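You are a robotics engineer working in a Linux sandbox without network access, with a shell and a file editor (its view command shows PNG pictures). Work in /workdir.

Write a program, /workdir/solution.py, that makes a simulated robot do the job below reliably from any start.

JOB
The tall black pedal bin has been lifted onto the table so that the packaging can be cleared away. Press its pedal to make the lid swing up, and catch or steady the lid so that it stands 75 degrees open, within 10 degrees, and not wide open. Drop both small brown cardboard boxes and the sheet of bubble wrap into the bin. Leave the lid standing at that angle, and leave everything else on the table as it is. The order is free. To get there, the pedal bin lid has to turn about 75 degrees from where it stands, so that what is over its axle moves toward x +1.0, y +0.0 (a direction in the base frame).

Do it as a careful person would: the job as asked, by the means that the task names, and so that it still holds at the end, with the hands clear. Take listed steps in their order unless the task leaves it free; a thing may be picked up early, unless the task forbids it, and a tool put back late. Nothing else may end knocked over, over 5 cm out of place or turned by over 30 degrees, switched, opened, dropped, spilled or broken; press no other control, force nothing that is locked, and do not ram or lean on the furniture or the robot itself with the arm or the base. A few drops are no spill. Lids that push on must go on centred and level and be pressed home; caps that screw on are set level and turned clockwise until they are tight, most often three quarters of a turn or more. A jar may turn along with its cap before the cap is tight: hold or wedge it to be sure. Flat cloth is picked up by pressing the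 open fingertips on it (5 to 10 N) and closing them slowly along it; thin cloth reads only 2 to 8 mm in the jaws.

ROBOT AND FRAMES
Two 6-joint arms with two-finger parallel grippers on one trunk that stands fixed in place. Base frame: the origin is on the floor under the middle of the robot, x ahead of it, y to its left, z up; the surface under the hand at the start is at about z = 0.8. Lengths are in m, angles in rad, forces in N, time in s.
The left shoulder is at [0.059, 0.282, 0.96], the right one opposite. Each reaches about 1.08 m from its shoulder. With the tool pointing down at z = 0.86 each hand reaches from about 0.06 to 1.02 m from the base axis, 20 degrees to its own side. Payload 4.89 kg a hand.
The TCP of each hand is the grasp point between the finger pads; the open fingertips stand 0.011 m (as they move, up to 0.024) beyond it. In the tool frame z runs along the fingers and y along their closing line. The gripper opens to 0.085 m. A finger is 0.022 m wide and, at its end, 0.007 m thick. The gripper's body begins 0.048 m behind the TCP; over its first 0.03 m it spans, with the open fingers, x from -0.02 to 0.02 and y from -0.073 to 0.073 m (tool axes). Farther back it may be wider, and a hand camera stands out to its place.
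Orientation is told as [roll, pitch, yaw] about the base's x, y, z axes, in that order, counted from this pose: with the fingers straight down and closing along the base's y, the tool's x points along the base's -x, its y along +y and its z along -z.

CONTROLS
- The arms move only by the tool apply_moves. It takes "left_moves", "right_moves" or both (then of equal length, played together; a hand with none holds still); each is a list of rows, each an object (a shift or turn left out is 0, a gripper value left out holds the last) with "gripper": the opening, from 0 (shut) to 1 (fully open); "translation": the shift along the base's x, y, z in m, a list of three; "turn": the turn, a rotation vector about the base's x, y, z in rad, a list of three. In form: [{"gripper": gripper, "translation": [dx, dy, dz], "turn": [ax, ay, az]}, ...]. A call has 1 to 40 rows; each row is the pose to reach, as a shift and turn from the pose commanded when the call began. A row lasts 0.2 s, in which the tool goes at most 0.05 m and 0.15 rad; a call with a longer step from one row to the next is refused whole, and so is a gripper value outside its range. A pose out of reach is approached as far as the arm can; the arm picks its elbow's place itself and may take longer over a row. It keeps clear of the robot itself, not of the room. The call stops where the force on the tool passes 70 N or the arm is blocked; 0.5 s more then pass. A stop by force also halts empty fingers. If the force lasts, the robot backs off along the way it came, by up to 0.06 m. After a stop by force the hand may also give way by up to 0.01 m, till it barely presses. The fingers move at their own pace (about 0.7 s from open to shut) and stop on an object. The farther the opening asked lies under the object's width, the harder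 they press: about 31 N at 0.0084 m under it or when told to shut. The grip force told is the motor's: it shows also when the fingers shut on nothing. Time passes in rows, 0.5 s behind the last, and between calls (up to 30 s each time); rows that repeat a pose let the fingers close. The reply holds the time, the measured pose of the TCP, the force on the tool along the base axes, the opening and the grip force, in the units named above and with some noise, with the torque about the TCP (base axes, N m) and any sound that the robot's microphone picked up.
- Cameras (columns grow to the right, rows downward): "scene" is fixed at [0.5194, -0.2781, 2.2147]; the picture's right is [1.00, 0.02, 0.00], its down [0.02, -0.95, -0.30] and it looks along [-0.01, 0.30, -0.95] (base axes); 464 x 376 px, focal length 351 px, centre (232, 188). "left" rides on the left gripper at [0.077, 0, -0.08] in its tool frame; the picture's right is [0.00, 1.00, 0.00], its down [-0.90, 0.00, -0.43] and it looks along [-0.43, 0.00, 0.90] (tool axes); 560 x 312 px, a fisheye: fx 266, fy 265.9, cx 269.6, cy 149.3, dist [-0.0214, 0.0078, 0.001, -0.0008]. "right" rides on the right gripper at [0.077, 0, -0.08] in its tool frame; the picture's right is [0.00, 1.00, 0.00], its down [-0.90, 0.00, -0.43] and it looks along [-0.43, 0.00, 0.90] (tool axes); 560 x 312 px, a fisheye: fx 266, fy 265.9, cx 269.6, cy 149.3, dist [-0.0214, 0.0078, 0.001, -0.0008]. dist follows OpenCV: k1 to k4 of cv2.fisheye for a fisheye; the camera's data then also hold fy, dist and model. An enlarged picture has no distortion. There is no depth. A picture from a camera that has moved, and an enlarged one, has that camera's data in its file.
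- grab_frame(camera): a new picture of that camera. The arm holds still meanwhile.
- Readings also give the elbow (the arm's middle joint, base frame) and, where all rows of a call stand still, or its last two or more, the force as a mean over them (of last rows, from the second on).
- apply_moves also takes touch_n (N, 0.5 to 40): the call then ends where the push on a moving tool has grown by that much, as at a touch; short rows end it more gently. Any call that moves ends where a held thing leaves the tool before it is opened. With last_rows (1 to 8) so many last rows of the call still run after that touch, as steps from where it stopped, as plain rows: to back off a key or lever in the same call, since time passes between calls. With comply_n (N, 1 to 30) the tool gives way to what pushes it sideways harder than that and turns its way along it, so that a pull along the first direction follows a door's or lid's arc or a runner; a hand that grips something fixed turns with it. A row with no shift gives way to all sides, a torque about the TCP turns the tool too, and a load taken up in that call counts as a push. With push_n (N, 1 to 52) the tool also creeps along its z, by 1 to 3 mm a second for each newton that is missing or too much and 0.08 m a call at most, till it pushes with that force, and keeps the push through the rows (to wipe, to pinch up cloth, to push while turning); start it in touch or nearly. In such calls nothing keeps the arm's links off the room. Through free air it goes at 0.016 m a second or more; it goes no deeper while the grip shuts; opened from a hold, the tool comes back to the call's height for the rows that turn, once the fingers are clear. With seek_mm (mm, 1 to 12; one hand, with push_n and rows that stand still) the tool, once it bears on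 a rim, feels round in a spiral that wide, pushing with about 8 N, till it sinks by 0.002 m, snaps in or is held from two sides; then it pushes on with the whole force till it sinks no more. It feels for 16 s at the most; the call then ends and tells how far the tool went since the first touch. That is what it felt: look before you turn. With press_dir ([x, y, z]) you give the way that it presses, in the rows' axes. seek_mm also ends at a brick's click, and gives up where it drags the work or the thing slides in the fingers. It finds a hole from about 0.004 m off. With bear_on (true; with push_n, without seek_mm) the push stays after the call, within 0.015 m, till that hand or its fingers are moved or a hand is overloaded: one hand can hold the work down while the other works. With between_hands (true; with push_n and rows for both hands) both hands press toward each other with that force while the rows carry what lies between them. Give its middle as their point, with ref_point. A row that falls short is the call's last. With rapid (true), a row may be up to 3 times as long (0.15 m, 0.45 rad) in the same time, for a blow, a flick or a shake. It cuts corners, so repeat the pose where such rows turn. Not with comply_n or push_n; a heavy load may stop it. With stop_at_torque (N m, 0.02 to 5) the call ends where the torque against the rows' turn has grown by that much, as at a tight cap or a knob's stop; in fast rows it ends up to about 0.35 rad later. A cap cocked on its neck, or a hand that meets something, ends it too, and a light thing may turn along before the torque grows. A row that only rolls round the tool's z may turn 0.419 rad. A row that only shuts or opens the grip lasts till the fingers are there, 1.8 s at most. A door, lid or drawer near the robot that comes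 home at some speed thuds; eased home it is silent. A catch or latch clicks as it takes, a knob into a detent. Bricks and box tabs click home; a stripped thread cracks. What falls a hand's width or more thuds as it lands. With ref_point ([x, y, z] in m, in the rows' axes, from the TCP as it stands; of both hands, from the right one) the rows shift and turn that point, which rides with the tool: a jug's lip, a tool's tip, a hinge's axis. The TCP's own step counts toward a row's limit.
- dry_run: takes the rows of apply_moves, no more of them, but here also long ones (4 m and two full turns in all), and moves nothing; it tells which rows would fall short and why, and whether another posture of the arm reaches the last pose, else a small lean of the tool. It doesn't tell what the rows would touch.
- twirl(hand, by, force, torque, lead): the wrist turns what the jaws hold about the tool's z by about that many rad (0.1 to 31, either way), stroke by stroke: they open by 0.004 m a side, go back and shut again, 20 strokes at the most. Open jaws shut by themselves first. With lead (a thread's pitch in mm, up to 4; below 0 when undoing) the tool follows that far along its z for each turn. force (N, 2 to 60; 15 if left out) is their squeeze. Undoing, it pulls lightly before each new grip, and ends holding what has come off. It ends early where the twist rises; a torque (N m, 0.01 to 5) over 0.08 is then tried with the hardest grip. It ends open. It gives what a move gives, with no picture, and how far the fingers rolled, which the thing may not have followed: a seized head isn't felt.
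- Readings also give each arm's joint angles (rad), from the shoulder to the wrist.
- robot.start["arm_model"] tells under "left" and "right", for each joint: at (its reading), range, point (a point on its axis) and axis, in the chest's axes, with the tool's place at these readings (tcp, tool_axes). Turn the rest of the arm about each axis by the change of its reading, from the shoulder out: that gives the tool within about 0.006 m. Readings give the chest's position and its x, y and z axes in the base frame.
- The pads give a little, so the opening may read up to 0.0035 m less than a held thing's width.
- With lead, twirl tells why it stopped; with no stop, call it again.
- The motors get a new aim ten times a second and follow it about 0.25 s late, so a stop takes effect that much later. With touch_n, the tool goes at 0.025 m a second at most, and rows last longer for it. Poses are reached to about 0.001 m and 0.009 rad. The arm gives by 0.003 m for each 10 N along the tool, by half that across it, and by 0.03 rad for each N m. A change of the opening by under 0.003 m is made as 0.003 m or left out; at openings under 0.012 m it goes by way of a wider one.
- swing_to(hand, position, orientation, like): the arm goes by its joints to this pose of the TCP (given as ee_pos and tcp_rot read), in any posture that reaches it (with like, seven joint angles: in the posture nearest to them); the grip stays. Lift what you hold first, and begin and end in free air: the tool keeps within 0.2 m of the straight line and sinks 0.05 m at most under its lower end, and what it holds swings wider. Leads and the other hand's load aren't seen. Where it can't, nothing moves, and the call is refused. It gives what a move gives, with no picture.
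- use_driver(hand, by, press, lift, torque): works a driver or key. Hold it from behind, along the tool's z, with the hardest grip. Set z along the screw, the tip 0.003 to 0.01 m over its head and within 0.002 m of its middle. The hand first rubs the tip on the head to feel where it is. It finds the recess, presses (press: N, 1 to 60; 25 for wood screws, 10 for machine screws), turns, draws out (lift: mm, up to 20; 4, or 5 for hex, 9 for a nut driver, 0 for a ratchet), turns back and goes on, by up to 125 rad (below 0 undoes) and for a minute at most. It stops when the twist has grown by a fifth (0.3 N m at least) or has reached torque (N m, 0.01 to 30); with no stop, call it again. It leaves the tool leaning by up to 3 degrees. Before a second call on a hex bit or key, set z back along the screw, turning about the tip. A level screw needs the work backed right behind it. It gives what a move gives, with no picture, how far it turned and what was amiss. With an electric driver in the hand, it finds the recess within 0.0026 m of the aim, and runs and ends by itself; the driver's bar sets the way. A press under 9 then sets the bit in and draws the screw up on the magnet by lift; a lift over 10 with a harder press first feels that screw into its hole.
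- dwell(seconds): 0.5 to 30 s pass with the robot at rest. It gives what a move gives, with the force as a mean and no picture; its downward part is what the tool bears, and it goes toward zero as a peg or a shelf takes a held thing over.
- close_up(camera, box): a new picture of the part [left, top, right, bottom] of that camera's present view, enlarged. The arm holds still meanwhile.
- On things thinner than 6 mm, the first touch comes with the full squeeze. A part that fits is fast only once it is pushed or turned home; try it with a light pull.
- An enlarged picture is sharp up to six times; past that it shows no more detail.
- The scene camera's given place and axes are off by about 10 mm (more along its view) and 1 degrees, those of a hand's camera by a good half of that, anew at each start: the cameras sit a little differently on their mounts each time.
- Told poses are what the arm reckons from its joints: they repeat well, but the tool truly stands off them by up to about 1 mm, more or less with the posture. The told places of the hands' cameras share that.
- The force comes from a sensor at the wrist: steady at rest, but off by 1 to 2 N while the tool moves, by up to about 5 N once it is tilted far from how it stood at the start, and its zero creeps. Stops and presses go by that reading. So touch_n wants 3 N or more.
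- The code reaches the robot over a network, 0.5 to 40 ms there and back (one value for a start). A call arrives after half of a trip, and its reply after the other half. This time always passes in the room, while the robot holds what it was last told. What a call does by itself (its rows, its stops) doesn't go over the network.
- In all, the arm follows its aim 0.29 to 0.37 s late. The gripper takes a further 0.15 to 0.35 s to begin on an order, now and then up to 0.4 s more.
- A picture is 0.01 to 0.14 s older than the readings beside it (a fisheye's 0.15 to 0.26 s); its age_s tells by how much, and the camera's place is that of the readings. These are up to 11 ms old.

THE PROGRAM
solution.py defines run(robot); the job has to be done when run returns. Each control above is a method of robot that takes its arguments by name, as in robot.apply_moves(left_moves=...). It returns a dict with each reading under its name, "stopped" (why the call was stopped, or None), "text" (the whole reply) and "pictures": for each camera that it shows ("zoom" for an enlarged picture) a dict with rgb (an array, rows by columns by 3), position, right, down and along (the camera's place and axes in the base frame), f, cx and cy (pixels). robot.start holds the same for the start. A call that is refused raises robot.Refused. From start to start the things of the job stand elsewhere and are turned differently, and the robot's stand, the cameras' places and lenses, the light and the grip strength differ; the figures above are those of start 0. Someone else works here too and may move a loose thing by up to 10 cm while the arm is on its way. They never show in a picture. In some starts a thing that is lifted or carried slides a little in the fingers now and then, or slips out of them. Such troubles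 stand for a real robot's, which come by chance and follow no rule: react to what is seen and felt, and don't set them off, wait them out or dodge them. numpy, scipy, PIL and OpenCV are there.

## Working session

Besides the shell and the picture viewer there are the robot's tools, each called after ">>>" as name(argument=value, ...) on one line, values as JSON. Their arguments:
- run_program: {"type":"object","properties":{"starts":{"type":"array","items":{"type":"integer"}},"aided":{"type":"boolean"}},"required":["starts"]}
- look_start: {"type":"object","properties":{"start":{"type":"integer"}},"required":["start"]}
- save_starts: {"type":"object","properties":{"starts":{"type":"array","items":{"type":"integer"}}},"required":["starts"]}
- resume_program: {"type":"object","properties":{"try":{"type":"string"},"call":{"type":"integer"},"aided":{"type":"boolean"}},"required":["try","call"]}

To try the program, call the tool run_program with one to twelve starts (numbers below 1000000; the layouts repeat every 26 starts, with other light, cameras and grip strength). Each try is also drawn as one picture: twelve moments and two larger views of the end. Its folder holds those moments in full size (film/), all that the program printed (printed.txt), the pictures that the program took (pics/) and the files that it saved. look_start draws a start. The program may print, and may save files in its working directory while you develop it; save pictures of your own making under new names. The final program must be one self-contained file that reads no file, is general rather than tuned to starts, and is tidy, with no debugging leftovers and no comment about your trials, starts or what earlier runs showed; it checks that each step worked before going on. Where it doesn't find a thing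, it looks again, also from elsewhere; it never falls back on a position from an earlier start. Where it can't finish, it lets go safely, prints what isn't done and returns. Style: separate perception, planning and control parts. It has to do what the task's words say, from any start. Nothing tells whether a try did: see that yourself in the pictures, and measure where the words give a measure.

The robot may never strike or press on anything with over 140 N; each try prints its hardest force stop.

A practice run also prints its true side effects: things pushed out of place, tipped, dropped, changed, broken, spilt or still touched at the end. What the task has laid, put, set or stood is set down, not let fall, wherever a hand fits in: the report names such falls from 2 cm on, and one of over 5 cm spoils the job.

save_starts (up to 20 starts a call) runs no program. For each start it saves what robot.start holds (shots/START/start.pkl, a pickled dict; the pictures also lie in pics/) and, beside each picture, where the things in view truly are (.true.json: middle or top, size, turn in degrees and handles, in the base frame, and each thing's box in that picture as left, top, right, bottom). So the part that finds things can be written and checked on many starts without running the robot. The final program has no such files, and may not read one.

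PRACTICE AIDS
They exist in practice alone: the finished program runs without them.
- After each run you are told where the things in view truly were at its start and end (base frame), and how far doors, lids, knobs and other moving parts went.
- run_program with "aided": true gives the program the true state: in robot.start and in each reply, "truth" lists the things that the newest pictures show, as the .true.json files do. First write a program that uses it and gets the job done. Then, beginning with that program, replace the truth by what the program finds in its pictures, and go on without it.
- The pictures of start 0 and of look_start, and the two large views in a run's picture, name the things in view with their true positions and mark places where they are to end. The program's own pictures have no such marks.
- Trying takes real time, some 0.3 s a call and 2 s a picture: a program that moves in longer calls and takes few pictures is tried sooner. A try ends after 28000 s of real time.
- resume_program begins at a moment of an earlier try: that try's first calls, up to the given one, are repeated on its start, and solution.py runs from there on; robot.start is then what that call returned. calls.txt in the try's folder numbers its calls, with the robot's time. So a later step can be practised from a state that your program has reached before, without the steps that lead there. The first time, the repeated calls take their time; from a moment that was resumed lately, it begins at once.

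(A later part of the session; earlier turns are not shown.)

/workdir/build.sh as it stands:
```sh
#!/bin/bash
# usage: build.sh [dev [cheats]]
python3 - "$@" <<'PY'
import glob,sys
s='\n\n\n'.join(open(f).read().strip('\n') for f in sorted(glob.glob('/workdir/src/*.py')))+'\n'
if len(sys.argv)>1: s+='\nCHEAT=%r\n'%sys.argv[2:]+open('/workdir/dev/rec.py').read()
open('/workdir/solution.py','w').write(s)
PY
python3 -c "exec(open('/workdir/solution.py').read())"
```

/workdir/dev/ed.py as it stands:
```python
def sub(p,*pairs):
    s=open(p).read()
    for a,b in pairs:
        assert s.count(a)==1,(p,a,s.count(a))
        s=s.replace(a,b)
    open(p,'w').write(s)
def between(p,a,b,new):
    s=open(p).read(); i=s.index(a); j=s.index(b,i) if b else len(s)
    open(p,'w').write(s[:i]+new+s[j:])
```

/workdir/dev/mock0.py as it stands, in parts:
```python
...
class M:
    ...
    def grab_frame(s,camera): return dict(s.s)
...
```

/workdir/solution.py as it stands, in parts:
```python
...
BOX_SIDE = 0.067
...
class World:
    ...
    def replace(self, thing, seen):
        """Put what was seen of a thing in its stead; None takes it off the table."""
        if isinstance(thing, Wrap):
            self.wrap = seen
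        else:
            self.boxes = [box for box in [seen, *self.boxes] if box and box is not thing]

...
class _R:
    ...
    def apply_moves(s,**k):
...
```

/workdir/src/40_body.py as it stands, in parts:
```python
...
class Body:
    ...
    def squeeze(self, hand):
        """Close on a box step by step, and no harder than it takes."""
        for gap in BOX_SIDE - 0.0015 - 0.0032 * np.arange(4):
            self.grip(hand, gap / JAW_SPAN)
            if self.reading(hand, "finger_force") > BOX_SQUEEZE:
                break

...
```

View /workdir/dev/v.png

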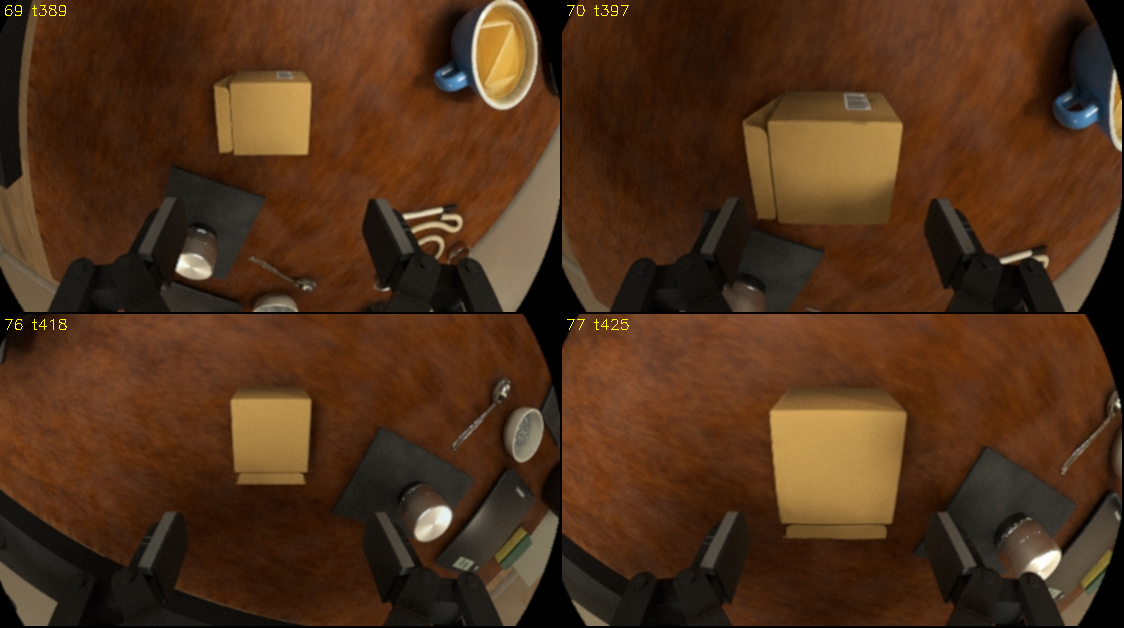

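```bash
cd /workdir && grep -h "squeeze" runs/02*/log.txt runs/019*/log.txt | awk '{print $3,$4}' | sort -n | awk '{printf "%s/%s  ",$1,$2} END{print ""}'; grep -n "left the tool" runs/02*/log.txt | cut -c1-150 | head -20; grep -n -i "gripper" runs/025_start20/calls.txt | tail -12 | cut -c1-220; ls runs/025_start20
```

```text
0.06/15.7  0.064/19.7  0.0644/13.6  0.0644/13.8  0.0647/13.8  0.0647/8.5  0.0648/10.2  0.0648/12.9  0.0648/8.7  0.0648/9.0  0.0649/11.4  0.0651/8.4  0.0652/11.1  0.0652/8.7  0.0653/8.4  0.0653/8.9  0.0653/9.1  0.0653/9.6  0.0653/9.9  0.0655/10.0  0.0655/11.6  0.0655/14.5  0.0655/8.8  0.0657/13.2  0.066/10.1  0.066/12.9  0.066/13.0  0.066/13.0  0.066/13.6  0.066/14.6  0.066/15.2  0.0661/14.9  0.0663/9.2  0.0664/10.1  0.0664/10.5  0.0664/10.8  0.0665/10.4  0.0665/10.6  0.0665/10.7  0.0665/10.9  0.0665/9.7  0.0667/12.1  0.0667/12.1  0.0667/12.2  0.0667/20.1  0.0668/10.9  0.0668/12.5  0.0668/13.7  0.0668/14.0  0.0668/14.4  0.0668/15.4  0.0668/15.5  0.0668/15.8  0.0668/16.1  0.0668/16.3  0.0668/16.5  0.0668/16.6  0.0668/16.8  0.0668/19.5  0.0669/12.2  0.0669/13.1  0.0669/9.4  0.067/15.7  0.067/17.3  0.067/17.9  0.0671/11.8  0.0671/11.9  0.0671/12.5  0.0671/13.2  0.0671/13.4  0.0671/13.7  0.0671/18.9  0.0671/9.7  0.0672/10.4  0.0672/10.8  0.0672/11.3  0.0672/13.0  0.0672/14.2  0.0672/16.1  0.0672/16.5  0.0672/17.3  0.0672/17.6  0.0672/9.8  0.0673/10.7  0.0673/12.0  0.0673/14.4  0.0673/15.8  0.0673/21.0  0.0673/21.8  0.0673/21.8  0.0673/9.4  0.0675/13.6  0.0675/18.8  0.0677/16.6  0.069/10.5  0.0691/12.4  
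runs/020_start17/log.txt:23:  144    ! stopped in row 7 (right hand): the held thing left the tool; the commanded pose is now the measured one ['heard
runs/020_start17/log.txt:24:  144 TROUBLE stopped in row 7 (right hand): the held thing left the tool; the commanded pose is now the measured one
runs/020_start25/log.txt:42:  228    ! stopped in row 16 (right hand): the held thing left the tool; the commanded pose is now the measured one ['hear
runs/020_start25/log.txt:43:  228 TROUBLE stopped in row 16 (right hand): the held thing left the tool; the commanded pose is now the measured one
runs/020_start25/log.txt:53:  262    ! stopped in row 4 (left hand): the held thing left the tool; the commanded pose is now the measured one []
runs/021_start118/log.txt:21:  146    ! stopped in row 7 (left hand): the held thing left the tool; the commanded pose is now the measured one ['heard
runs/021_start118/log.txt:22:  146 TROUBLE stopped in row 7 (left hand): the held thing left the tool; the commanded pose is now the measured one
runs/022_start120/log.txt:36:  194    ! stopped in row 9 (left hand): the held thing left the tool; the commanded pose is now the measured one ['heard
runs/022_start120/log.txt:37:  194 TROUBLE stopped in row 9 (left hand): the held thing left the tool; the commanded pose is now the measured one
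runs/023_start15/log.txt:24:  153    ! stopped in row 7 (left hand): the held thing left the tool; the commanded pose is now the measured one ['heard:
runs/023_start15/log.txt:25:  153 TROUBLE stopped in row 7 (left hand): the held thing left the tool; the commanded pose is now the measured one
runs/024_start118/log.txt:36:  205    ! stopped in row 9 (left hand): the held thing left the tool; the commanded pose is now the measured one ['heard
runs/024_start118/log.txt:37:  205 TROUBLE stopped in row 9 (left hand): the held thing left the tool; the commanded pose is now the measured one
runs/024_start118/log.txt:67:  310    ! stopped in row 10 (right hand): the held thing left the tool; the commanded pose is now the measured one ['hea
runs/024_start118/log.txt:68:  310 TROUBLE stopped in row 10 (right hand): the held thing left the tool; the commanded pose is now the measured one
runs/025_start20/log.txt:115:  431    ! stopped in row 4 (left hand): the held thing left the tool; the commanded pose is now the measured one []
runs/025_start20/log.txt:116:  433    ! stopped in row 4 (left hand): the held thing left the tool; the commanded pose is now the measured one ['heard
calls.txt
data.pkl
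film
film.png
log.txt
pics
printed.txt
solution.py
state.pkl
```

```bash
cd /workdir && sed -n 44,60p runs/020_start25/log.txt | cut -c1-170; sed -n 1,5p runs/020_start25/calls.txt; grep -n " 2[56][0-9]\.[0-9]" runs/020_start25/calls.txt | cut -c1-200; echo; grep -n " 4[23][0-9]\.[0-9]" runs/025_start20/calls.txt | cut -c1-200
```

```text
  228 drop
  228 TROUBLE the box slipped out of the fingers
  234 look_at_bin 81.0 true nan
  234 find_things Box(0.562 -0.177 -2) Box(0.390 -0.057 -2) Wrap(0.640 0.032 84) true [None, None, None]
  234 take Box(0.562 -0.177 -2)
  248 look_at Box(0.560 -0.177 -3)
  248 working left tilt1 az-93 at[0.56, -0.178, 0.844] c0.0
  255 look_at Box(0.560 -0.178 -3)
  255 close_on Box(0.560 -0.177 -3) left tilt1 az-93 at[0.56, -0.178, 0.844] c0.0
  262    ! stopped in row 4 (left hand): the held thing left the tool; the commanded pose is now the measured one []
  264    squeeze 0.0664 10.8
  268 drop
  268 working left tilt0 az0 at[0.677, 0.274, 1.16] c0.1 
  276 look_at_bin 80.9 true nan
  284    !  ['heard: thud']
  290 look_at_bin 81.0 true nan
  290 find_things Box(0.390 -0.057 -2) Wrap(0.640 0.032 84) true [None, None, None]
1 4.0 s apply_moves
2 4.0 s grab_frame
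3 9.2 s apply_moves
4 9.3 s grab_frame
5 12.7 s apply_moves
102:102 250.6 s apply_moves
103:103 255.4 s apply_moves
104:104 255.4 s grab_frame
105:105 259.1 s apply_moves
106:106 261.6 s apply_moves
107:107 263.6 s apply_moves
108:108 266.1 s apply_moves
109:109 268.1 s apply_moves

171:171 420.5 s apply_moves
172:172 425.3 s apply_moves
173:173 425.3 s grab_frame
174:174 429.0 s apply_moves
175:175 431.1 s apply_moves
176:176 432.8 s apply_moves
177:177 434.6 s apply_moves
178:178 436.2 s apply_moves
179:179 438.6 s apply_moves
```

```bash
cd /workdir && cat > dev/exp_flap.py <<'E'

def run(robot):
    r=robot.start
    p=np.array(r['left_ee_pos']); print(p)
    tgt=np.array([OFF[0],OFF[1],0.844])-p
    lvl=tgt*[1,1,0]
    robot.apply_moves(left_moves=[{'translation':lvl.tolist()}]*2)
    robot.apply_moves(left_moves=[{'translation':[0,0,tgt[2]*min(1,(i+1)/8)]} for i in range(10)])
    for g in (0.0655,0.0623,0.0591):
        r=robot.apply_moves(left_moves=[{'gripper':g/0.085}]*4)
        print(g,r['left_finger_gap'],r['left_finger_force'],r['stopped'],[l for l in r['text'].split('\n') if 'heard' in l], r['left_wrist_force'])
        if r['left_finger_force']>8: break
    robot.grab_frame(camera='left')
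    r=robot.apply_moves(left_moves=[{'translation':[0,0,0.01*i]} for i in range(1,8)])
    print(r['left_finger_gap'],r['left_finger_force'],r['stopped'])
    r=robot.apply_moves(left_moves=[{'translation':[0,0,-0.01*i]} for i in range(1,8)])
    r=robot.apply_moves(left_moves=[{'gripper':1.0}]*4)
    r=robot.apply_moves(left_moves=[{'translation':[0,0,0.02*i]} for i in range(1,8)])
E
(echo "import numpy as np; OFF=(0.618,-0.157)"; cat dev/exp_flap.py) > solution.py
```

```text
(no output)
```

>>> resume_program(try="025_start20", call=173, aided=true)

```text
start 20: the program ran to its end; ended at 442 s after 10 calls; force stops 0; side effects: tamper box broken; picture: runs/026_start20/film.png
truly, at the start (base frame, m): pedal middle [0.58, 0.27, 0.839], turned to -0.0 degrees (shut 0.0, open 6.0); pedal bin lid middle [0.729, 0.27, 1.163], turned to -0.0 degrees (shut 0.0, open 94.0); tamper box middle [0.767, -0.314, 0.834], turned -111.0 degrees; pedal bin middle [0.73, 0.27, 0.972], turned -90.0 degrees; bubble wrap middle [0.694, 0.031, 0.803], its own corners [[0.645, 0.128, 0.809], [0.647, -0.067, 0.809], [0.753, -0.07, 0.803], [0.745, 0.129, 0.803]], 100% lying open; basket box middle [0.432, -0.295, 0.832], turned 50.0 degrees; basket box lid middle [0.429, -0.292, 0.864], turned to -0.0 degrees (shut 0.0, open 150.0); tamper cap middle [0.61, -0.38, 0.858], turned -90.0 degrees; coffee tamper middle [0.61, -0.38, 0.831], turned -90.0 degrees; espresso cup middle [0.575, 0.46, 0.828], turned 180.0 degrees; tamper box lid middle [0.771, -0.316, 0.868], turned to -0.0 degrees (shut 0.0, open 150.0); tamping mat middle [0.61, -0.38, 0.803], turned -86.0 degrees; brew lever middle [0.647, 0.67, 1.048], turned to -0.0 degrees (shut 0.0, open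 62.0)
truly, at the end (base frame, m): pedal middle [0.58, 0.27, 0.839], turned to -0.0 degrees (shut 0.0, open 6.0); pedal bin lid middle [0.847, 0.27, 1.276], turned to 80.1 degrees (shut 0.0, open 94.0); tamper box middle [0.618, -0.157, 0.833], turned -64.0 degrees; pedal bin middle [0.73, 0.27, 0.972], turned -90.0 degrees; basket box middle [0.729, 0.27, 0.868], turned -44.0 degrees; tamper box lid middle [0.581, -0.176, 0.837], turned to 11.8 degrees (shut 0.0, open 150.0); tamper cap middle [0.61, -0.38, 0.858], turned -90.0 degrees; coffee tamper middle [0.61, -0.38, 0.831], turned -90.0 degrees; tamping mat middle [0.61, -0.38, 0.803], turned -86.0 degrees; latte cup middle [0.806, 0.021, 0.839], turned -90.0 degrees; marker pen middle [0.909, -0.204, 0.805], turned 121.0 degrees; teaspoon middle [0.765, -0.41, 0.807], turned -10.0 degrees; cotton cord middle [0.976, -0.239, 0.805]; sugar bowl middle [0.79, -0.495, 0.82], turned -90.0 degrees; shallow basket middle [0.953, -0.353, 0.811], turned -90.0 degrees; dosing cup middle [0.995, -0.317, 0.825], turned -90.0 degrees
truly, parts that move: pedal turns from 0 (shut) to 6 (open) degrees: -0 at the start, -0 to 6.5 on the way, -0 at the end; pedal bin lid turns from 0 (shut) to 94 (open) degrees: -0 at the start, -0 to 80.2 on the way, 80.1 at the end; basket box lid turns from 0 (shut) to 150 (open) degrees: -0 at the start, -0 to 0.6 on the way, 0.6 at the end; tamper box lid turns from 0 (shut) to 150 (open) degrees: -0 at the start, -0 to 11.9 on the way, 11.8 at the end; brew lever turns from 0 (shut) to 62 (open) degrees: -0 at the start, -0 to -0 on the way, -0 at the end; steam wand turns from 0 (shut) to 55 (open) degrees: -0 at the start, -0 to -0 on the way, -0 at the end; steam knob turns from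 0 (shut) to 120 (open) degrees: 0 at the start, 0 to 0 on the way, 0 at the end; kitchen scale tare button slides from 0 (shut) to 2 (open) mm: -0 at the start, -0 to -0 on the way, -0 at the end
[ 0.6064 -0.1626  0.9073]
0.0655 0.0732 1.5 stopped in row 4 (left hand): the held thing left the tool; the commanded pose is now the measured one [] [0.7, -0.3, 0.8]
0.0623 0.0648 0.0 stopped in row 4 (left hand): the held thing left the tool; the commanded pose is now the measured one ['heard: crack'] [0.0, -0.4, 0.7]
0.0591 0.0607 5.8 None [] [0.0, -0.7, 1.4]
0.0607 5.8 None
```

```bash
cd /workdir && ls runs/026_start20/pics runs/026_start20/film | head -40; cat runs/026_start20/calls.txt | tail -12
```

```text
runs/026_start20/film:
00_0s.png
01_25s.png
02_54s.png
03_81s.png
04_111s.png
05_143s.png
06_183s.png
07_221s.png
08_262s.png
09_336s.png
10_397s.png
11_442s.png

runs/026_start20/pics:
207_left.json
207_left.png
213_left.json
213_left.png
172 425.3 s apply_moves
173 425.3 s grab_frame
174 426.4 s apply_moves
175 429.0 s apply_moves
176 431.0 s apply_moves
177 432.7 s apply_moves
178 434.5 s apply_moves
179 434.5 s grab_frame
180 436.5 s apply_moves
181 438.6 s apply_moves
182 440.4 s apply_moves
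183 442.4 s apply_moves
```

View /workdir/runs/026_start20/film.png

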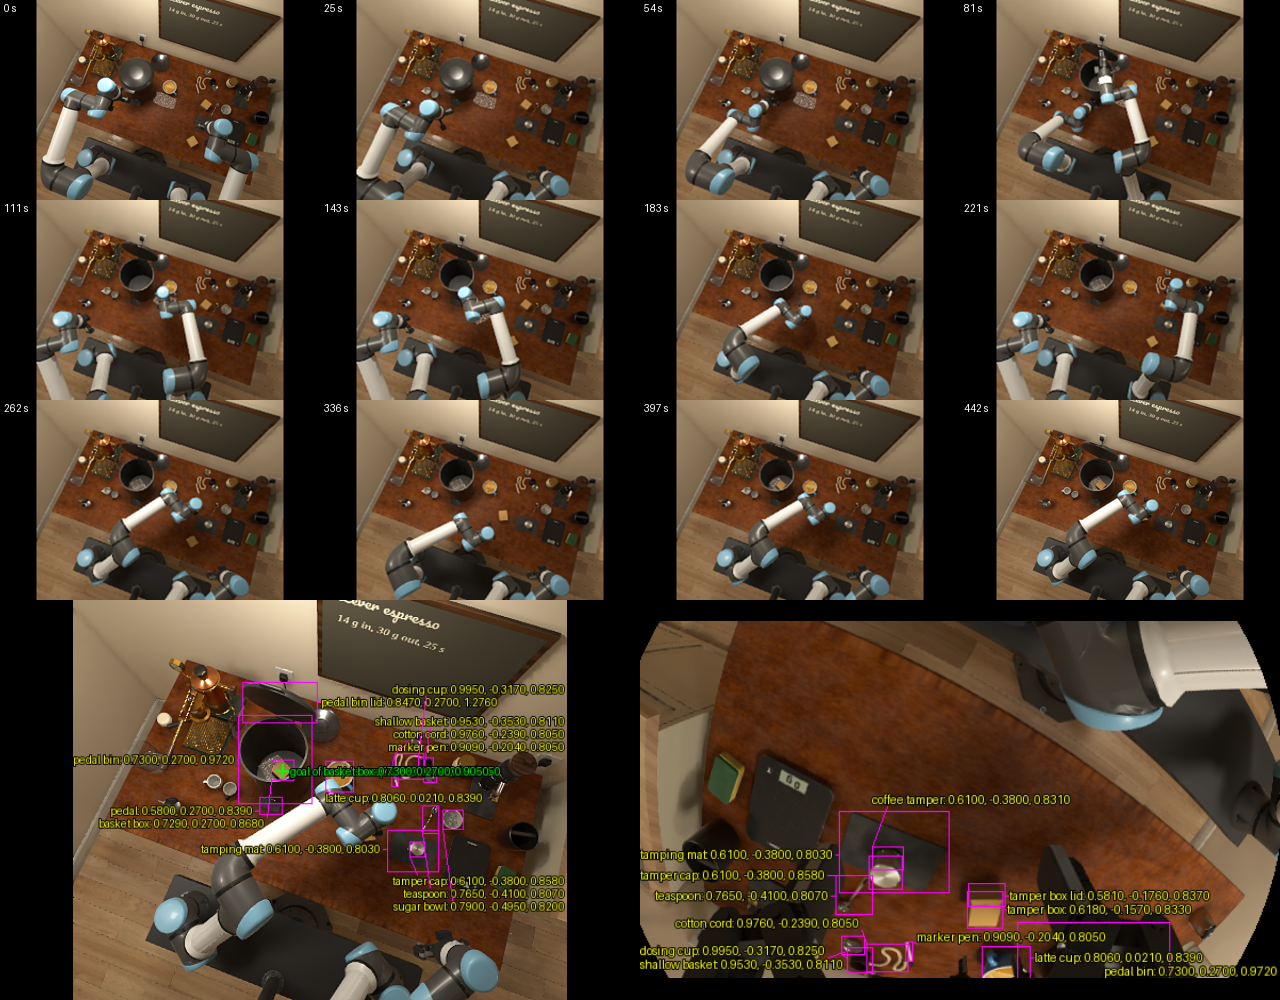

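```bash
cd /workdir && python3 -c "
import cv2,numpy as np
a=[cv2.resize(cv2.imread('runs/026_start20/pics/%s_left.png'%k)[20:312,130:430],None,fx=2,fy=2,interpolation=cv2.INTER_CUBIC) for k in (207,213)]
cv2.imwrite('dev/v.png',np.hstack(a))"
```

```text
(no output)
```

View /workdir/dev/v.png

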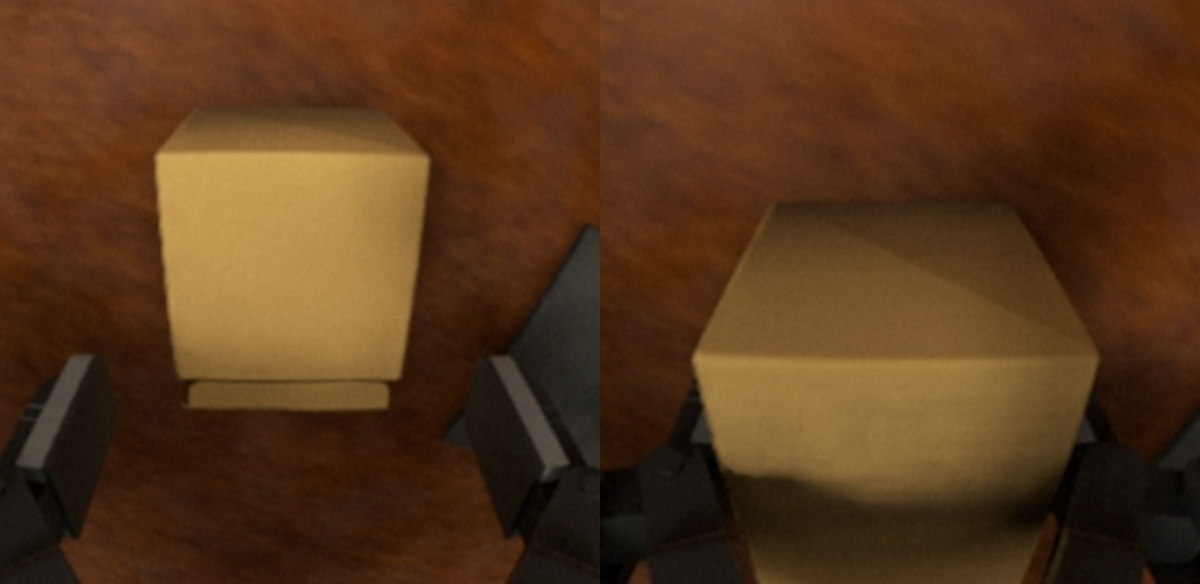

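```bash
cd /workdir && python3 - <<'E'
s=open('dev/exp_flap.py').read()
s=s.replace("for g in (0.0655,0.0623,0.0591):","for g in GAPS:").replace("]*4)\n        print","]*ROWS)\n        print").replace("r['stopped'],[l","(r['stopped'] or '')[:50],[l")
open('dev/exp_flap.py','w').write(s)
E
(echo "import numpy as np; OFF=(0.618,-0.157); ROWS=4; GAPS=(0.0815,0.0783,0.0751,0.0719,0.0687,0.0655,0.0623)"; cat dev/exp_flap.py) > solution.py
```

```text
(no output)
```

>>> resume_program(try="025_start20", call=173, aided=true)

```text
start 20: the program ran to its end; ended at 447 s after 14 calls; force stops 0; side effects: none; picture: runs/027_start20/film.png
truly, at the start (base frame, m): pedal middle [0.58, 0.27, 0.839], turned to -0.0 degrees (shut 0.0, open 6.0); pedal bin lid middle [0.729, 0.27, 1.163], turned to -0.0 degrees (shut 0.0, open 94.0); tamper box middle [0.767, -0.314, 0.834], turned -111.0 degrees; pedal bin middle [0.73, 0.27, 0.972], turned -90.0 degrees; bubble wrap middle [0.694, 0.031, 0.803], its own corners [[0.645, 0.128, 0.809], [0.647, -0.067, 0.809], [0.753, -0.07, 0.803], [0.745, 0.129, 0.803]], 100% lying open; basket box middle [0.432, -0.295, 0.832], turned 50.0 degrees; basket box lid middle [0.429, -0.292, 0.864], turned to -0.0 degrees (shut 0.0, open 150.0); tamper cap middle [0.61, -0.38, 0.858], turned -90.0 degrees; coffee tamper middle [0.61, -0.38, 0.831], turned -90.0 degrees; espresso cup middle [0.575, 0.46, 0.828], turned 180.0 degrees; tamper box lid middle [0.771, -0.316, 0.868], turned to -0.0 degrees (shut 0.0, open 150.0); tamping mat middle [0.61, -0.38, 0.803], turned -86.0 degrees; brew lever middle [0.647, 0.67, 1.048], turned to -0.0 degrees (shut 0.0, open 62.0)
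truly, at the end (base frame, m): pedal middle [0.58, 0.27, 0.839], turned to -0.0 degrees (shut 0.0, open 6.0); pedal bin lid middle [0.847, 0.27, 1.276], turned to 80.1 degrees (shut 0.0, open 94.0); tamper box middle [0.618, -0.157, 0.833], turned -64.0 degrees; pedal bin middle [0.73, 0.27, 0.972], turned -90.0 degrees; basket box middle [0.729, 0.27, 0.868], turned -44.0 degrees; tamper box lid middle [0.58, -0.175, 0.837], turned to 11.8 degrees (shut 0.0, open 150.0); tamper cap middle [0.61, -0.38, 0.858], turned -90.0 degrees; coffee tamper middle [0.61, -0.38, 0.831], turned -90.0 degrees; tamping mat middle [0.61, -0.38, 0.803], turned -86.0 degrees; latte cup middle [0.806, 0.021, 0.839], turned -90.0 degrees; marker pen middle [0.909, -0.204, 0.805], turned 121.0 degrees; teaspoon middle [0.765, -0.41, 0.807], turned -10.0 degrees; cotton cord middle [0.976, -0.239, 0.805]; sugar bowl middle [0.79, -0.495, 0.82], turned -90.0 degrees; shallow basket middle [0.953, -0.353, 0.811], turned -90.0 degrees; dosing cup middle [0.995, -0.317, 0.825], turned -90.0 degrees
truly, parts that move: pedal turns from 0 (shut) to 6 (open) degrees: -0 at the start, -0 to -0 on the way, -0 at the end; pedal bin lid turns from 0 (shut) to 94 (open) degrees: -0 at the start, -0 to 80.1 on the way, 80.1 at the end; basket box lid turns from 0 (shut) to 150 (open) degrees: -0 at the start, -0 to -0 on the way, -0 at the end; tamper box lid turns from 0 (shut) to 150 (open) degrees: -0 at the start, -0 to 11.8 on the way, 11.8 at the end; brew lever turns from 0 (shut) to 62 (open) degrees: -0 at the start, -0 to -0 on the way, -0 at the end
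[ 0.6061 -0.1628  0.9071]
0.0815 0.0823 0.0  [] [0.6, -0.3, 1.2]
0.0783 0.0785 0.1  [] [0.3, -0.5, 0.9]
0.0751 0.0751 0.1  [] [0.1, -0.3, 0.7]
0.0719 0.0725 0.0  [] [0.6, -0.1, 0.8]
0.0687 0.0691 0.0  [] [0.3, -0.5, 0.9]
0.0655 0.0676 2.4 stopped in row 4 (left hand): the held thing left  [] [0.5, -0.7, 0.8]
0.0623 0.064 4.4  [] [0.5, -0.6, 1.0]
0.064 4.4 None
```

```bash
cd /workdir && (echo "import numpy as np; OFF=(0.612,-0.160); ROWS=4; GAPS=(0.0719,0.0687,0.0655,0.0623,0.0591,0.0559)"; cat dev/exp_flap.py) > solution.py
```

```text
(no output)
```

>>> resume_program(try="025_start20", call=173)

```text
start 20: the program ran to its end; ended at 445 s after 12 calls; force stops 0; side effects: none; picture: runs/028_start20/film.png
truly, at the start (base frame, m): pedal middle [0.58, 0.27, 0.839], turned to -0.0 degrees (shut 0.0, open 6.0); pedal bin lid middle [0.729, 0.27, 1.163], turned to -0.0 degrees (shut 0.0, open 94.0); tamper box middle [0.767, -0.314, 0.834], turned -111.0 degrees; pedal bin middle [0.73, 0.27, 0.972], turned -90.0 degrees; bubble wrap middle [0.694, 0.031, 0.803], its own corners [[0.645, 0.128, 0.809], [0.647, -0.067, 0.809], [0.753, -0.07, 0.803], [0.745, 0.129, 0.803]], 100% lying open; basket box middle [0.432, -0.295, 0.832], turned 50.0 degrees; basket box lid middle [0.429, -0.292, 0.864], turned to -0.0 degrees (shut 0.0, open 150.0); tamper cap middle [0.61, -0.38, 0.858], turned -90.0 degrees; coffee tamper middle [0.61, -0.38, 0.831], turned -90.0 degrees; espresso cup middle [0.575, 0.46, 0.828], turned 180.0 degrees; tamper box lid middle [0.771, -0.316, 0.868], turned to -0.0 degrees (shut 0.0, open 150.0); tamping mat middle [0.61, -0.38, 0.803], turned -86.0 degrees; brew lever middle [0.647, 0.67, 1.048],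 turned to -0.0 degrees (shut 0.0, open 62.0)
truly, at the end (base frame, m): pedal middle [0.58, 0.27, 0.839], turned to -0.0 degrees (shut 0.0, open 6.0); pedal bin lid middle [0.847, 0.27, 1.276], turned to 80.1 degrees (shut 0.0, open 94.0); tamper box middle [0.618, -0.157, 0.833], turned -64.0 degrees; pedal bin middle [0.73, 0.27, 0.972], turned -90.0 degrees; basket box middle [0.729, 0.27, 0.868], turned -44.0 degrees; tamper box lid middle [0.581, -0.175, 0.837], turned to 11.8 degrees (shut 0.0, open 150.0); tamper cap middle [0.61, -0.38, 0.858], turned -90.0 degrees; coffee tamper middle [0.61, -0.38, 0.831], turned -90.0 degrees; tamping mat middle [0.61, -0.38, 0.803], turned -86.0 degrees; latte cup middle [0.806, 0.021, 0.839], turned -90.0 degrees; marker pen middle [0.909, -0.204, 0.805], turned 121.0 degrees; teaspoon middle [0.765, -0.41, 0.807], turned -10.0 degrees; cotton cord middle [0.976, -0.239, 0.805]; sugar bowl middle [0.79, -0.495, 0.82], turned -90.0 degrees; shallow basket middle [0.953, -0.353, 0.811], turned -90.0 degrees; dosing cup middle [0.995, -0.317, 0.825], turned -90.0 degrees
truly, parts that move: pedal turns from 0 (shut) to 6 (open) degrees: -0 at the start, -0 to -0 on the way, -0 at the end; pedal bin lid turns from 0 (shut) to 94 (open) degrees: -0 at the start, -0 to 80.1 on the way, 80.1 at the end; basket box lid turns from 0 (shut) to 150 (open) degrees: -0 at the start, -0 to -0 on the way, -0 at the end; tamper box lid turns from 0 (shut) to 150 (open) degrees: -0 at the start, -0 to 11.8 on the way, 11.8 at the end; brew lever turns from 0 (shut) to 62 (open) degrees: -0 at the start, -0 to -0 on the way, -0 at the end
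[ 0.6061 -0.1628  0.9071]
0.0719 0.0725 0.0  [] [0.5, -0.6, 0.7]
0.0687 0.0691 0.1  [] [0.4, -0.7, 0.6]
0.0655 0.0653 0.1 stopped in row 4 (left hand): the held thing left  [] [0.3, -0.3, 1.3]
0.0623 0.0636 3.7  [] [0.7, 0.1, 0.8]
0.0591 0.0628 11.6  [] [0.3, -0.2, 1.6]
0.0628 12.3 None
```

```bash
cd /workdir && python3 - <<'E'
exec(open('/workdir/dev/ed.py').read())
sub('src/40_body.py',('''        """Close on a box step by step, and no harder than it takes."""
        for gap in BOX_SIDE - 0.0015 - 0.0032 * np.arange(4):''','''        """Close on a box in the smallest steps, so that the fingers don't strike it, and no harder than it takes."""
        for gap in BOX_SIDE + 0.0049 - 0.0032 * np.arange(5):'''))
E
./build.sh dev Wrap Box; grep -n "def squeeze" -A7 solution.py
```

```text
1325:    def squeeze(self, hand):
1326-        """Close on a box in the smallest steps, so that the fingers don't strike it, and no harder than it takes."""
1327-        for gap in BOX_SIDE + 0.0049 - 0.0032 * np.arange(5):
1328-            self.grip(hand, gap / JAW_SPAN)
1329-            if self.reading(hand, "finger_force") > BOX_SQUEEZE:
1330-                break
1331-
1332-    def pinch(self, hand):
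```

>>> run_program(starts=[20,17,23,21,25,15], aided=true)

```text
start 20: the program ran to its end; ended at 448 s after 187 calls; force stops 0; side effects: none; picture: runs/029_start20/film.png
truly, at the start (base frame, m): pedal middle [0.58, 0.27, 0.839], turned to -0.0 degrees (shut 0.0, open 6.0); pedal bin lid middle [0.729, 0.27, 1.163], turned to -0.0 degrees (shut 0.0, open 94.0); tamper box middle [0.767, -0.314, 0.834], turned -111.0 degrees; pedal bin middle [0.73, 0.27, 0.972], turned -90.0 degrees; bubble wrap middle [0.694, 0.031, 0.803], its own corners [[0.645, 0.128, 0.809], [0.647, -0.067, 0.809], [0.753, -0.07, 0.803], [0.745, 0.129, 0.803]], 100% lying open; basket box middle [0.432, -0.295, 0.832], turned 50.0 degrees; basket box lid middle [0.429, -0.292, 0.864], turned to -0.0 degrees (shut 0.0, open 150.0); tamper cap middle [0.61, -0.38, 0.858], turned -90.0 degrees; coffee tamper middle [0.61, -0.38, 0.831], turned -90.0 degrees; espresso cup middle [0.575, 0.46, 0.828], turned 180.0 degrees; tamper box lid middle [0.771, -0.316, 0.868], turned to -0.0 degrees (shut 0.0, open 150.0); tamping mat middle [0.61, -0.38, 0.803], turned -86.0 degrees; brew lever middle [0.647, 0.67, 1.048], turned to -0.0 degrees (shut 0.0, open 62.0)
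truly, at the end (base frame, m): pedal middle [0.58, 0.27, 0.839], turned to -0.0 degrees (shut 0.0, open 6.0); pedal bin lid middle [0.847, 0.27, 1.276], turned to 79.9 degrees (shut 0.0, open 94.0); tamper box middle [0.747, 0.297, 0.862], turned -38.0 degrees; pedal bin middle [0.73, 0.27, 0.972], turned -90.0 degrees; basket box middle [0.691, 0.211, 0.865], turned 115.0 degrees; milk pitcher middle [0.43, 0.668, 0.847], turned -90.0 degrees
truly, parts that move: pedal turns from 0 (shut) to 6 (open) degrees: -0 at the start, -0 to 6.5 on the way, -0 at the end; pedal bin lid turns from 0 (shut) to 94 (open) degrees: -0 at the start, -0 to 80 on the way, 79.9 at the end; basket box lid turns from 0 (shut) to 150 (open) degrees: -0 at the start, -0 to 12.4 on the way, 12.4 at the end; tamper box lid turns from 0 (shut) to 150 (open) degrees: -0 at the start, -0 to 0.4 on the way, -0 at the end; brew lever turns from 0 (shut) to 62 (open) degrees: -0 at the start, -0 to -0 on the way, -0 at the end; steam wand turns from 0 (shut) to 55 (open) degrees: -0 at the start, -0 to -0 on the way, -0 at the end; steam knob turns from 0 (shut) to 120 (open) degrees: 0 at the start, 0 to 0 on the way, 0 at the end; piston rod slides from 0 (shut) to 36 (open) mm: -0 at the start, -0 to -0 on the way, -0 at the end
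Looking again, as the right hand's move fake slip.
Looking again, as the bubble wrap slipped out of the fingers.
Looking again, as the right hand's move fake slip.
Looking again, as the box slipped out of the fingers.
Looking again, as the left hand's move fake slip.
Looking again, as the box slipped out of the fingers.
Looking again, as the left hand's move fake slip.
Looking again, as the box slipped out of the fingers.
The lid stands at 80.4 degrees.

start 17: the program ran to its end; ended at 452 s after 191 calls; force stops 0; side effects: none; picture: runs/029_start17/film.png
truly, at the start (base frame, m): pedal middle [0.798, 0.036, 0.839], turned to -0.0 degrees (shut 0.0, open 6.0); pedal bin lid middle [0.773, 0.183, 1.163], turned to -0.0 degrees (shut 0.0, open 94.0); tamper box middle [0.632, -0.307, 0.834], turned 52.0 degrees; pedal bin middle [0.773, 0.184, 0.972], turned 10.0 degrees; bubble wrap middle [0.694, -0.069, 0.803], its own corners [[0.645, 0.028, 0.809], [0.647, -0.167, 0.809], [0.753, -0.17, 0.803], [0.745, 0.029, 0.803]], 100% lying open; basket box middle [0.37, -0.146, 0.832], turned 81.0 degrees; brew lever middle [0.647, 0.57, 1.048], turned to -0.0 degrees (shut 0.0, open 62.0); tamper box lid middle [0.629, -0.304, 0.868], turned to -0.0 degrees (shut 0.0, open 150.0); espresso cup middle [0.575, 0.36, 0.828], turned 180.0 degrees; basket box lid middle [0.366, -0.145, 0.864], turned to -0.0 degrees (shut 0.0, open 150.0); tamper cap middle [0.61, -0.48, 0.858], turned -90.0 degrees; espresso cup middle [0.59, 0.45, 0.828], turned 110.0 degrees
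truly, at the end (base frame, m): pedal middle [0.798, 0.036, 0.839], turned to -0.0 degrees (shut 0.0, open 6.0); pedal bin lid middle [0.753, 0.301, 1.276], turned to 80.5 degrees (shut 0.0, open 94.0); tamper box middle [0.722, 0.137, 0.865], turned -73.0 degrees; pedal bin middle [0.773, 0.184, 0.972], turned 10.0 degrees; bubble wrap middle [0.752, 0.176, 0.833], its own corners [[0.668, 0.227, 0.862], [0.756, 0.072, 0.837], [0.85, 0.118, 0.841], [0.75, 0.282, 0.848]], 100% lying open; basket box middle [0.803, 0.221, 0.862], turned -146.0 degrees; milk pitcher middle [0.43, 0.568, 0.847], turned -90.0 degrees; brew lever middle [0.647, 0.57, 1.048], turned to -0.0 degrees (shut 0.0, open 62.0)
truly, parts that move: pedal turns from 0 (shut) to 6 (open) degrees: -0 at the start, -0 to 6.5 on the way, -0 at the end; pedal bin lid turns from 0 (shut) to 94 (open) degrees: -0 at the start, -0 to 80.6 on the way, 80.5 at the end; brew lever turns from 0 (shut) to 62 (open) degrees: -0 at the start, -0 to -0 on the way, -0 at the end; tamper box lid turns from 0 (shut) to 150 (open) degrees: -0 at the start, -0 to 2.7 on the way, 0.5 at the end; basket box lid turns from 0 (shut) to 150 (open) degrees: -0 at the start, -0 to 0.8 on the way, 0 at the end; steam knob turns from 0 (shut) to 120 (open) degrees: 0 at the start, 0 to 0 on the way, 0 at the end; steam wand turns from 0 (shut) to 55 (open) degrees: -0 at the start, -0 to -0 on the way, -0 at the end
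Looking again, as the right hand's move fake slip.
Looking again, as the bubble wrap slipped out of the fingers.
Looking again, as the right hand's move fake slip.
Looking again, as the box slipped out of the fingers.
Looking again, as the left hand's move fake slip.
Looking again, as the box slipped out of the fingers.
Looking again, as the right hand's move fake slip.
Looking again, as the box slipped out of the fingers.
The lid stands at 80.8 degrees.

start 23: the program ran to its end; ended at 480 s after 196 calls; force stops 0; side effects: none; picture: runs/029_start23/film.png
truly, at the start (base frame, m): pedal middle [0.642, 0.176, 0.839], turned to -0.0 degrees (shut 0.0, open 6.0); pedal bin lid middle [0.634, 0.325, 1.163], turned to -0.0 degrees (shut 0.0, open 94.0); tamper box middle [0.734, -0.181, 0.834], turned -78.0 degrees; pedal bin middle [0.634, 0.326, 0.972], turned 3.0 degrees; bubble wrap middle [0.644, 0.081, 0.803], its own corners [[0.595, 0.178, 0.809], [0.597, -0.017, 0.809], [0.703, -0.02, 0.803], [0.695, 0.179, 0.803]], 100% lying open; basket box middle [0.508, 0.067, 0.832], turned 14.0 degrees; tamper cap middle [0.56, -0.33, 0.858], turned -90.0 degrees; coffee tamper middle [0.56, -0.33, 0.831], turned -90.0 degrees; tamping mat middle [0.56, -0.33, 0.803], turned -86.0 degrees; tamper box lid middle [0.738, -0.18, 0.868], turned to -0.0 degrees (shut 0.0, open 150.0)
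truly, at the end (base frame, m): pedal middle [0.642, 0.176, 0.839], turned to -0.0 degrees (shut 0.0, open 6.0); pedal bin lid middle [0.628, 0.444, 1.276], turned to 80.5 degrees (shut 0.0, open 94.0); tamper box middle [0.672, 0.296, 0.864], turned 11.0 degrees; pedal bin middle [0.634, 0.326, 0.972], turned 3.0 degrees; bubble wrap middle [0.631, 0.322, 0.83], its own corners [[0.55, 0.39, 0.827], [0.62, 0.224, 0.855], [0.719, 0.247, 0.827], [0.641, 0.43, 0.833]], 100% lying open; basket box middle [0.583, 0.369, 0.864], turned 125.0 degrees; tamper cap middle [0.56, -0.33, 0.858], turned -90.0 degrees; basket box lid middle [0.586, 0.402, 0.863], turned to -0.0 degrees (shut 0.0, open 150.0); espresso cup middle [0.525, 0.51, 0.828], turned 180.0 degrees; brew lever middle [0.597, 0.72, 1.048], turned to -0.0 degrees (shut 0.0, open 62.0)
truly, parts that move: pedal turns from 0 (shut) to 6 (open) degrees: -0 at the start, -0 to 6.3 on the way, -0 at the end; pedal bin lid turns from 0 (shut) to 94 (open) degrees: -0 at the start, -0 to 80.6 on the way, 80.5 at the end; tamper box lid turns from 0 (shut) to 150 (open) degrees: -0 at the start, -0 to 4 on the way, 4 at the end; basket box lid turns from 0 (shut) to 150 (open) degrees: -0 at the start, -0 to 0.1 on the way, -0 at the end; brew lever turns from 0 (shut) to 62 (open) degrees: -0 at the start, -0 to -0 on the way, -0 at the end; steam wand turns from 0 (shut) to 55 (open) degrees: -0 at the start, -0 to -0 on the way, -0 at the end; steam knob turns from 0 (shut) to 120 (open) degrees: 0 at the start, 0 to 0 on the way, 0 at the end; piston rod slides from 0 (shut) to 36 (open) mm: -0 at the start, -0 to -0 on the way, -0 at the end
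Looking again, as the right hand's move fake slip.
Looking again, as the bubble wrap slipped out of the fingers.
Looking again, as the right hand's move fake slip.
Looking again, as the box slipped out of the fingers.
Looking again, as the left hand's move fake slip.
Looking again, as the box slipped out of the fingers.
Looking again, as the right hand's move fake slip.
Looking again, as the box slipped out of the fingers.
The lid stands at 81.0 degrees.

start 21: the program ran to its end; ended at 505 s after 190 calls; force stops 0; side effects: none; picture: runs/029_start21/film.png
truly, at the start (base frame, m): pedal middle [0.931, -0.008, 0.839], turned to -0.0 degrees (shut 0.0, open 6.0); pedal bin lid middle [0.782, 0.002, 1.163], turned to -0.0 degrees (shut 0.0, open 94.0); tamper box middle [0.749, -0.444, 0.834], turned -1.0 degrees; pedal bin middle [0.781, 0.002, 0.972], turned 86.0 degrees; bubble wrap middle [0.694, -0.269, 0.803], its own corners [[0.645, -0.172, 0.809], [0.647, -0.368, 0.809], [0.753, -0.37, 0.803], [0.745, -0.171, 0.803]], 100% lying open; basket box middle [0.477, -0.313, 0.832], turned -24.0 degrees; brew lever middle [0.647, 0.37, 1.048], turned to -0.0 degrees (shut 0.0, open 62.0); piston rod middle [0.832, 0.37, 1.072], slid to -0.0 (shut 0.0, open 0.036); milk pitcher middle [0.43, 0.368, 0.847], turned -90.0 degrees; espresso cup middle [0.59, 0.25, 0.828], turned 110.0 degrees; portafilter middle [0.792, 0.418, 0.949], turned 130.0 degrees; espresso cup middle [0.575, 0.16, 0.828], turned 180.0 degrees; measuring jug middle [0.59, 0.53, 0.872], turned -78.0 degrees
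truly, at the end (base frame, m): pedal middle [0.931, -0.008, 0.839], turned to -0.0 degrees (shut 0.0, open 6.0); pedal bin lid middle [0.663, 0.01, 1.276], turned to 80.3 degrees (shut 0.0, open 94.0); tamper box middle [0.744, -0.046, 0.868], turned -113.0 degrees; pedal bin middle [0.781, 0.002, 0.972], turned 86.0 degrees; bubble wrap middle [0.779, -0.009, 0.829], its own corners [[0.698, -0.079, 0.827], [0.882, -0.033, 0.835], [0.863, 0.07, 0.827], [0.673, 0.018, 0.83]], 100% lying open; basket box middle [0.846, 0.032, 0.863], turned -153.0 degrees; brew lever middle [0.647, 0.37, 1.048], turned to -0.0 degrees (shut 0.0, open 62.0); milk pitcher middle [0.43, 0.368, 0.847], turned -90.0 degrees
truly, parts that move: pedal turns from 0 (shut) to 6 (open) degrees: -0 at the start, -0 to 6.5 on the way, -0 at the end; pedal bin lid turns from 0 (shut) to 94 (open) degrees: -0 at the start, -0 to 80.5 on the way, 80.3 at the end; brew lever turns from 0 (shut) to 62 (open) degrees: -0 at the start, -0 to -0 on the way, -0 at the end; piston rod slides from 0 (shut) to 36 (open) mm: -0 at the start, -0 to -0 on the way, -0 at the end; basket box lid turns from 0 (shut) to 150 (open) degrees: -0 at the start, -0 to 0.7 on the way, 0.7 at the end; steam wand turns from 0 (shut) to 55 (open) degrees: -0 at the start, -0 to -0 on the way, -0 at the end; steam knob turns from 0 (shut) to 120 (open) degrees: 0 at the start, 0 to 0 on the way, 0 at the end; gauge needle turns from 0 (shut) to 270 (open) degrees: 6.4 at the start, 6.4 to 6.4 on the way, 6.4 at the end
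Looking again, as the right hand's move fake slip.
Looking again, as the bubble wrap slipped out of the fingers.
Looking again, as the right hand's move fake slip.
Looking again, as the box slipped out of the fingers.
Looking again, as the right hand's move fake slip.
Looking again, as the box slipped out of the fingers.
Looking again, as the right hand's move fake slip.
Looking again, as the box slipped out of the fingers.
The lid stands at 80.5 degrees.

start 25: the program ran to its end; ended at 457 s after 188 calls; force stops 0; side effects: none; picture: runs/029_start25/film.png
truly, at the start (base frame, m): pedal middle [0.53, 0.27, 0.839], turned to -0.0 degrees (shut 0.0, open 6.0); pedal bin lid middle [0.679, 0.27, 1.163], turned to -0.0 degrees (shut 0.0, open 94.0); tamper box middle [0.559, -0.177, 0.834], turned 177.0 degrees; pedal bin middle [0.68, 0.27, 0.972], turned -90.0 degrees; bubble wrap middle [0.644, 0.031, 0.803], its own corners [[0.595, 0.128, 0.809], [0.597, -0.067, 0.809], [0.703, -0.07, 0.803], [0.695, 0.129, 0.803]], 100% lying open; basket box middle [0.265, -0.219, 0.832], turned -61.0 degrees; tamper box lid middle [0.559, -0.181, 0.868], turned to -0.0 degrees (shut 0.0, open 150.0); tamper cap middle [0.56, -0.38, 0.858], turned -90.0 degrees; coffee tamper middle [0.56, -0.38, 0.831], turned -90.0 degrees; tamping mat middle [0.56, -0.38, 0.803], turned -86.0 degrees; basket box lid middle [0.269, -0.217, 0.864], turned to -0.0 degrees (shut 0.0, open 150.0)
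truly, at the end (base frame, m): pedal middle [0.53, 0.27, 0.839], turned to -0.0 degrees (shut 0.0, open 6.0); pedal bin lid middle [0.8, 0.27, 1.276], turned to 81.3 degrees (shut 0.0, open 94.0); tamper box middle [0.668, 0.278, 0.925], turned 52.0 degrees; pedal bin middle [0.68, 0.27, 0.972], turned -90.0 degrees; bubble wrap middle [0.661, 0.217, 0.875], its own corners [[0.593, 0.223, 0.938], [0.621, 0.173, 0.832], [0.726, 0.164, 0.827], [0.687, 0.207, 0.97]], 36% lying open; brew lever middle [0.597, 0.67, 1.048], turned to -0.0 degrees (shut 0.0, open 62.0); tamper cap middle [0.56, -0.38, 0.858], turned -90.0 degrees; milk pitcher middle [0.38, 0.668, 0.847], turned -90.0 degrees; espresso cup middle [0.525, 0.46, 0.828], turned 180.0 degrees
truly, parts that move: pedal turns from 0 (shut) to 6 (open) degrees: -0 at the start, -0 to 6.5 on the way, -0 at the end; pedal bin lid turns from 0 (shut) to 94 (open) degrees: -0 at the start, -0 to 81.4 on the way, 81.3 at the end; tamper box lid turns from 0 (shut) to 150 (open) degrees: -0 at the start, -0 to 4.2 on the way, -0 at the end; basket box lid turns from 0 (shut) to 150 (open) degrees: -0 at the start, -0 to 0.1 on the way, -0 at the end; brew lever turns from 0 (shut) to 62 (open) degrees: -0 at the start, -0 to -0 on the way, -0 at the end; steam wand turns from 0 (shut) to 55 (open) degrees: -0 at the start, -0 to -0 on the way, -0 at the end; steam knob turns from 0 (shut) to 120 (open) degrees: 0 at the start, 0 to 0 on the way, 0 at the end
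Looking again, as the right hand's move fake slip.
Looking again, as the bubble wrap slipped out of the fingers.
Looking again, as the left hand's move fake slip.
Looking again, as the box slipped out of the fingers.
Looking again, as the left hand's move stopped in row 2 (left hand): the held thing left the tool.
Looking again, as the left hand's move fake slip.
Looking again, as the box slipped out of the fingers.
Looking again, as the left hand's move fake slip.
Looking again, as the box slipped out of the fingers.
The lid stands at 80.8 degrees.

start 15: the program ran to its end; ended at 479 s after 189 calls; force stops 0; side effects: none; picture: runs/029_start15/film.png
truly, at the start (base frame, m): pedal middle [0.58, 0.17, 0.839], turned to -0.0 degrees (shut 0.0, open 6.0); pedal bin lid middle [0.729, 0.17, 1.163], turned to -0.0 degrees (shut 0.0, open 94.0); tamper box middle [0.77, -0.311, 0.834], turned -26.0 degrees; pedal bin middle [0.73, 0.17, 0.972], turned -90.0 degrees; bubble wrap middle [0.694, -0.069, 0.803], its own corners [[0.645, 0.028, 0.809], [0.647, -0.167, 0.809], [0.753, -0.17, 0.803], [0.745, 0.029, 0.803]], 100% lying open; basket box middle [0.399, -0.116, 0.832], turned -31.0 degrees; brew lever middle [0.647, 0.57, 1.048], turned to -0.0 degrees (shut 0.0, open 62.0); espresso cup middle [0.575, 0.36, 0.828], turned 180.0 degrees; basket box lid middle [0.401, -0.112, 0.864], turned to -0.0 degrees (shut 0.0, open 150.0); tamper cap middle [0.61, -0.48, 0.858], turned -90.0 degrees; espresso cup middle [0.59, 0.45, 0.828], turned 110.0 degrees; tamper box lid middle [0.772, -0.307, 0.868], turned to -0.0 degrees (shut 0.0, open 150.0)
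truly, at the end (base frame, m): pedal middle [0.58, 0.17, 0.839], turned to -0.0 degrees (shut 0.0, open 6.0); pedal bin lid middle [0.848, 0.17, 1.276], turned to 80.4 degrees (shut 0.0, open 94.0); tamper box middle [0.766, 0.172, 0.865], turned -56.0 degrees; pedal bin middle [0.73, 0.17, 0.972], turned -90.0 degrees; bubble wrap middle [0.737, 0.174, 0.829], its own corners [[0.705, 0.072, 0.836], [0.838, 0.207, 0.838], [0.767, 0.278, 0.856], [0.633, 0.141, 0.828]], 100% lying open; basket box middle [0.66, 0.182, 0.863], turned 142.0 degrees; milk pitcher middle [0.43, 0.568, 0.847], turned -90.0 degrees; brew lever middle [0.647, 0.57, 1.048], turned to -0.0 degrees (shut 0.0, open 62.0)
truly, parts that move: pedal turns from 0 (shut) to 6 (open) degrees: -0 at the start, -0 to 6.5 on the way, -0 at the end; pedal bin lid turns from 0 (shut) to 94 (open) degrees: -0 at the start, -0 to 80.5 on the way, 80.4 at the end; brew lever turns from 0 (shut) to 62 (open) degrees: -0 at the start, -0 to -0 on the way, -0 at the end; basket box lid turns from 0 (shut) to 150 (open) degrees: -0 at the start, -0 to 43 on the way, 43 at the end; tamper box lid turns from 0 (shut) to 150 (open) degrees: -0 at the start, -0 to 9.8 on the way, 0.1 at the end; steam wand turns from 0 (shut) to 55 (open) degrees: -0 at the start, -0 to -0 on the way, -0 at the end; steam knob turns from 0 (shut) to 120 (open) degrees: 0 at the start, 0 to 0 on the way, 0 at the end; piston rod slides from 0 (shut) to 36 (open) mm: -0 at the start, -0 to -0 on the way, -0 at the end
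Looking again, as the right hand's move fake slip.
Looking again, as the bubble wrap slipped out of the fingers.
Looking again, as the left hand's move fake slip.
Looking again, as the box slipped out of the fingers.
Looking again, as the left hand's move fake slip.
Looking again, as the box slipped out of the fingers.
Looking again, as the left hand's move fake slip.
Looking again, as the box slipped out of the fingers.
The lid stands at 81.1 degrees.
```

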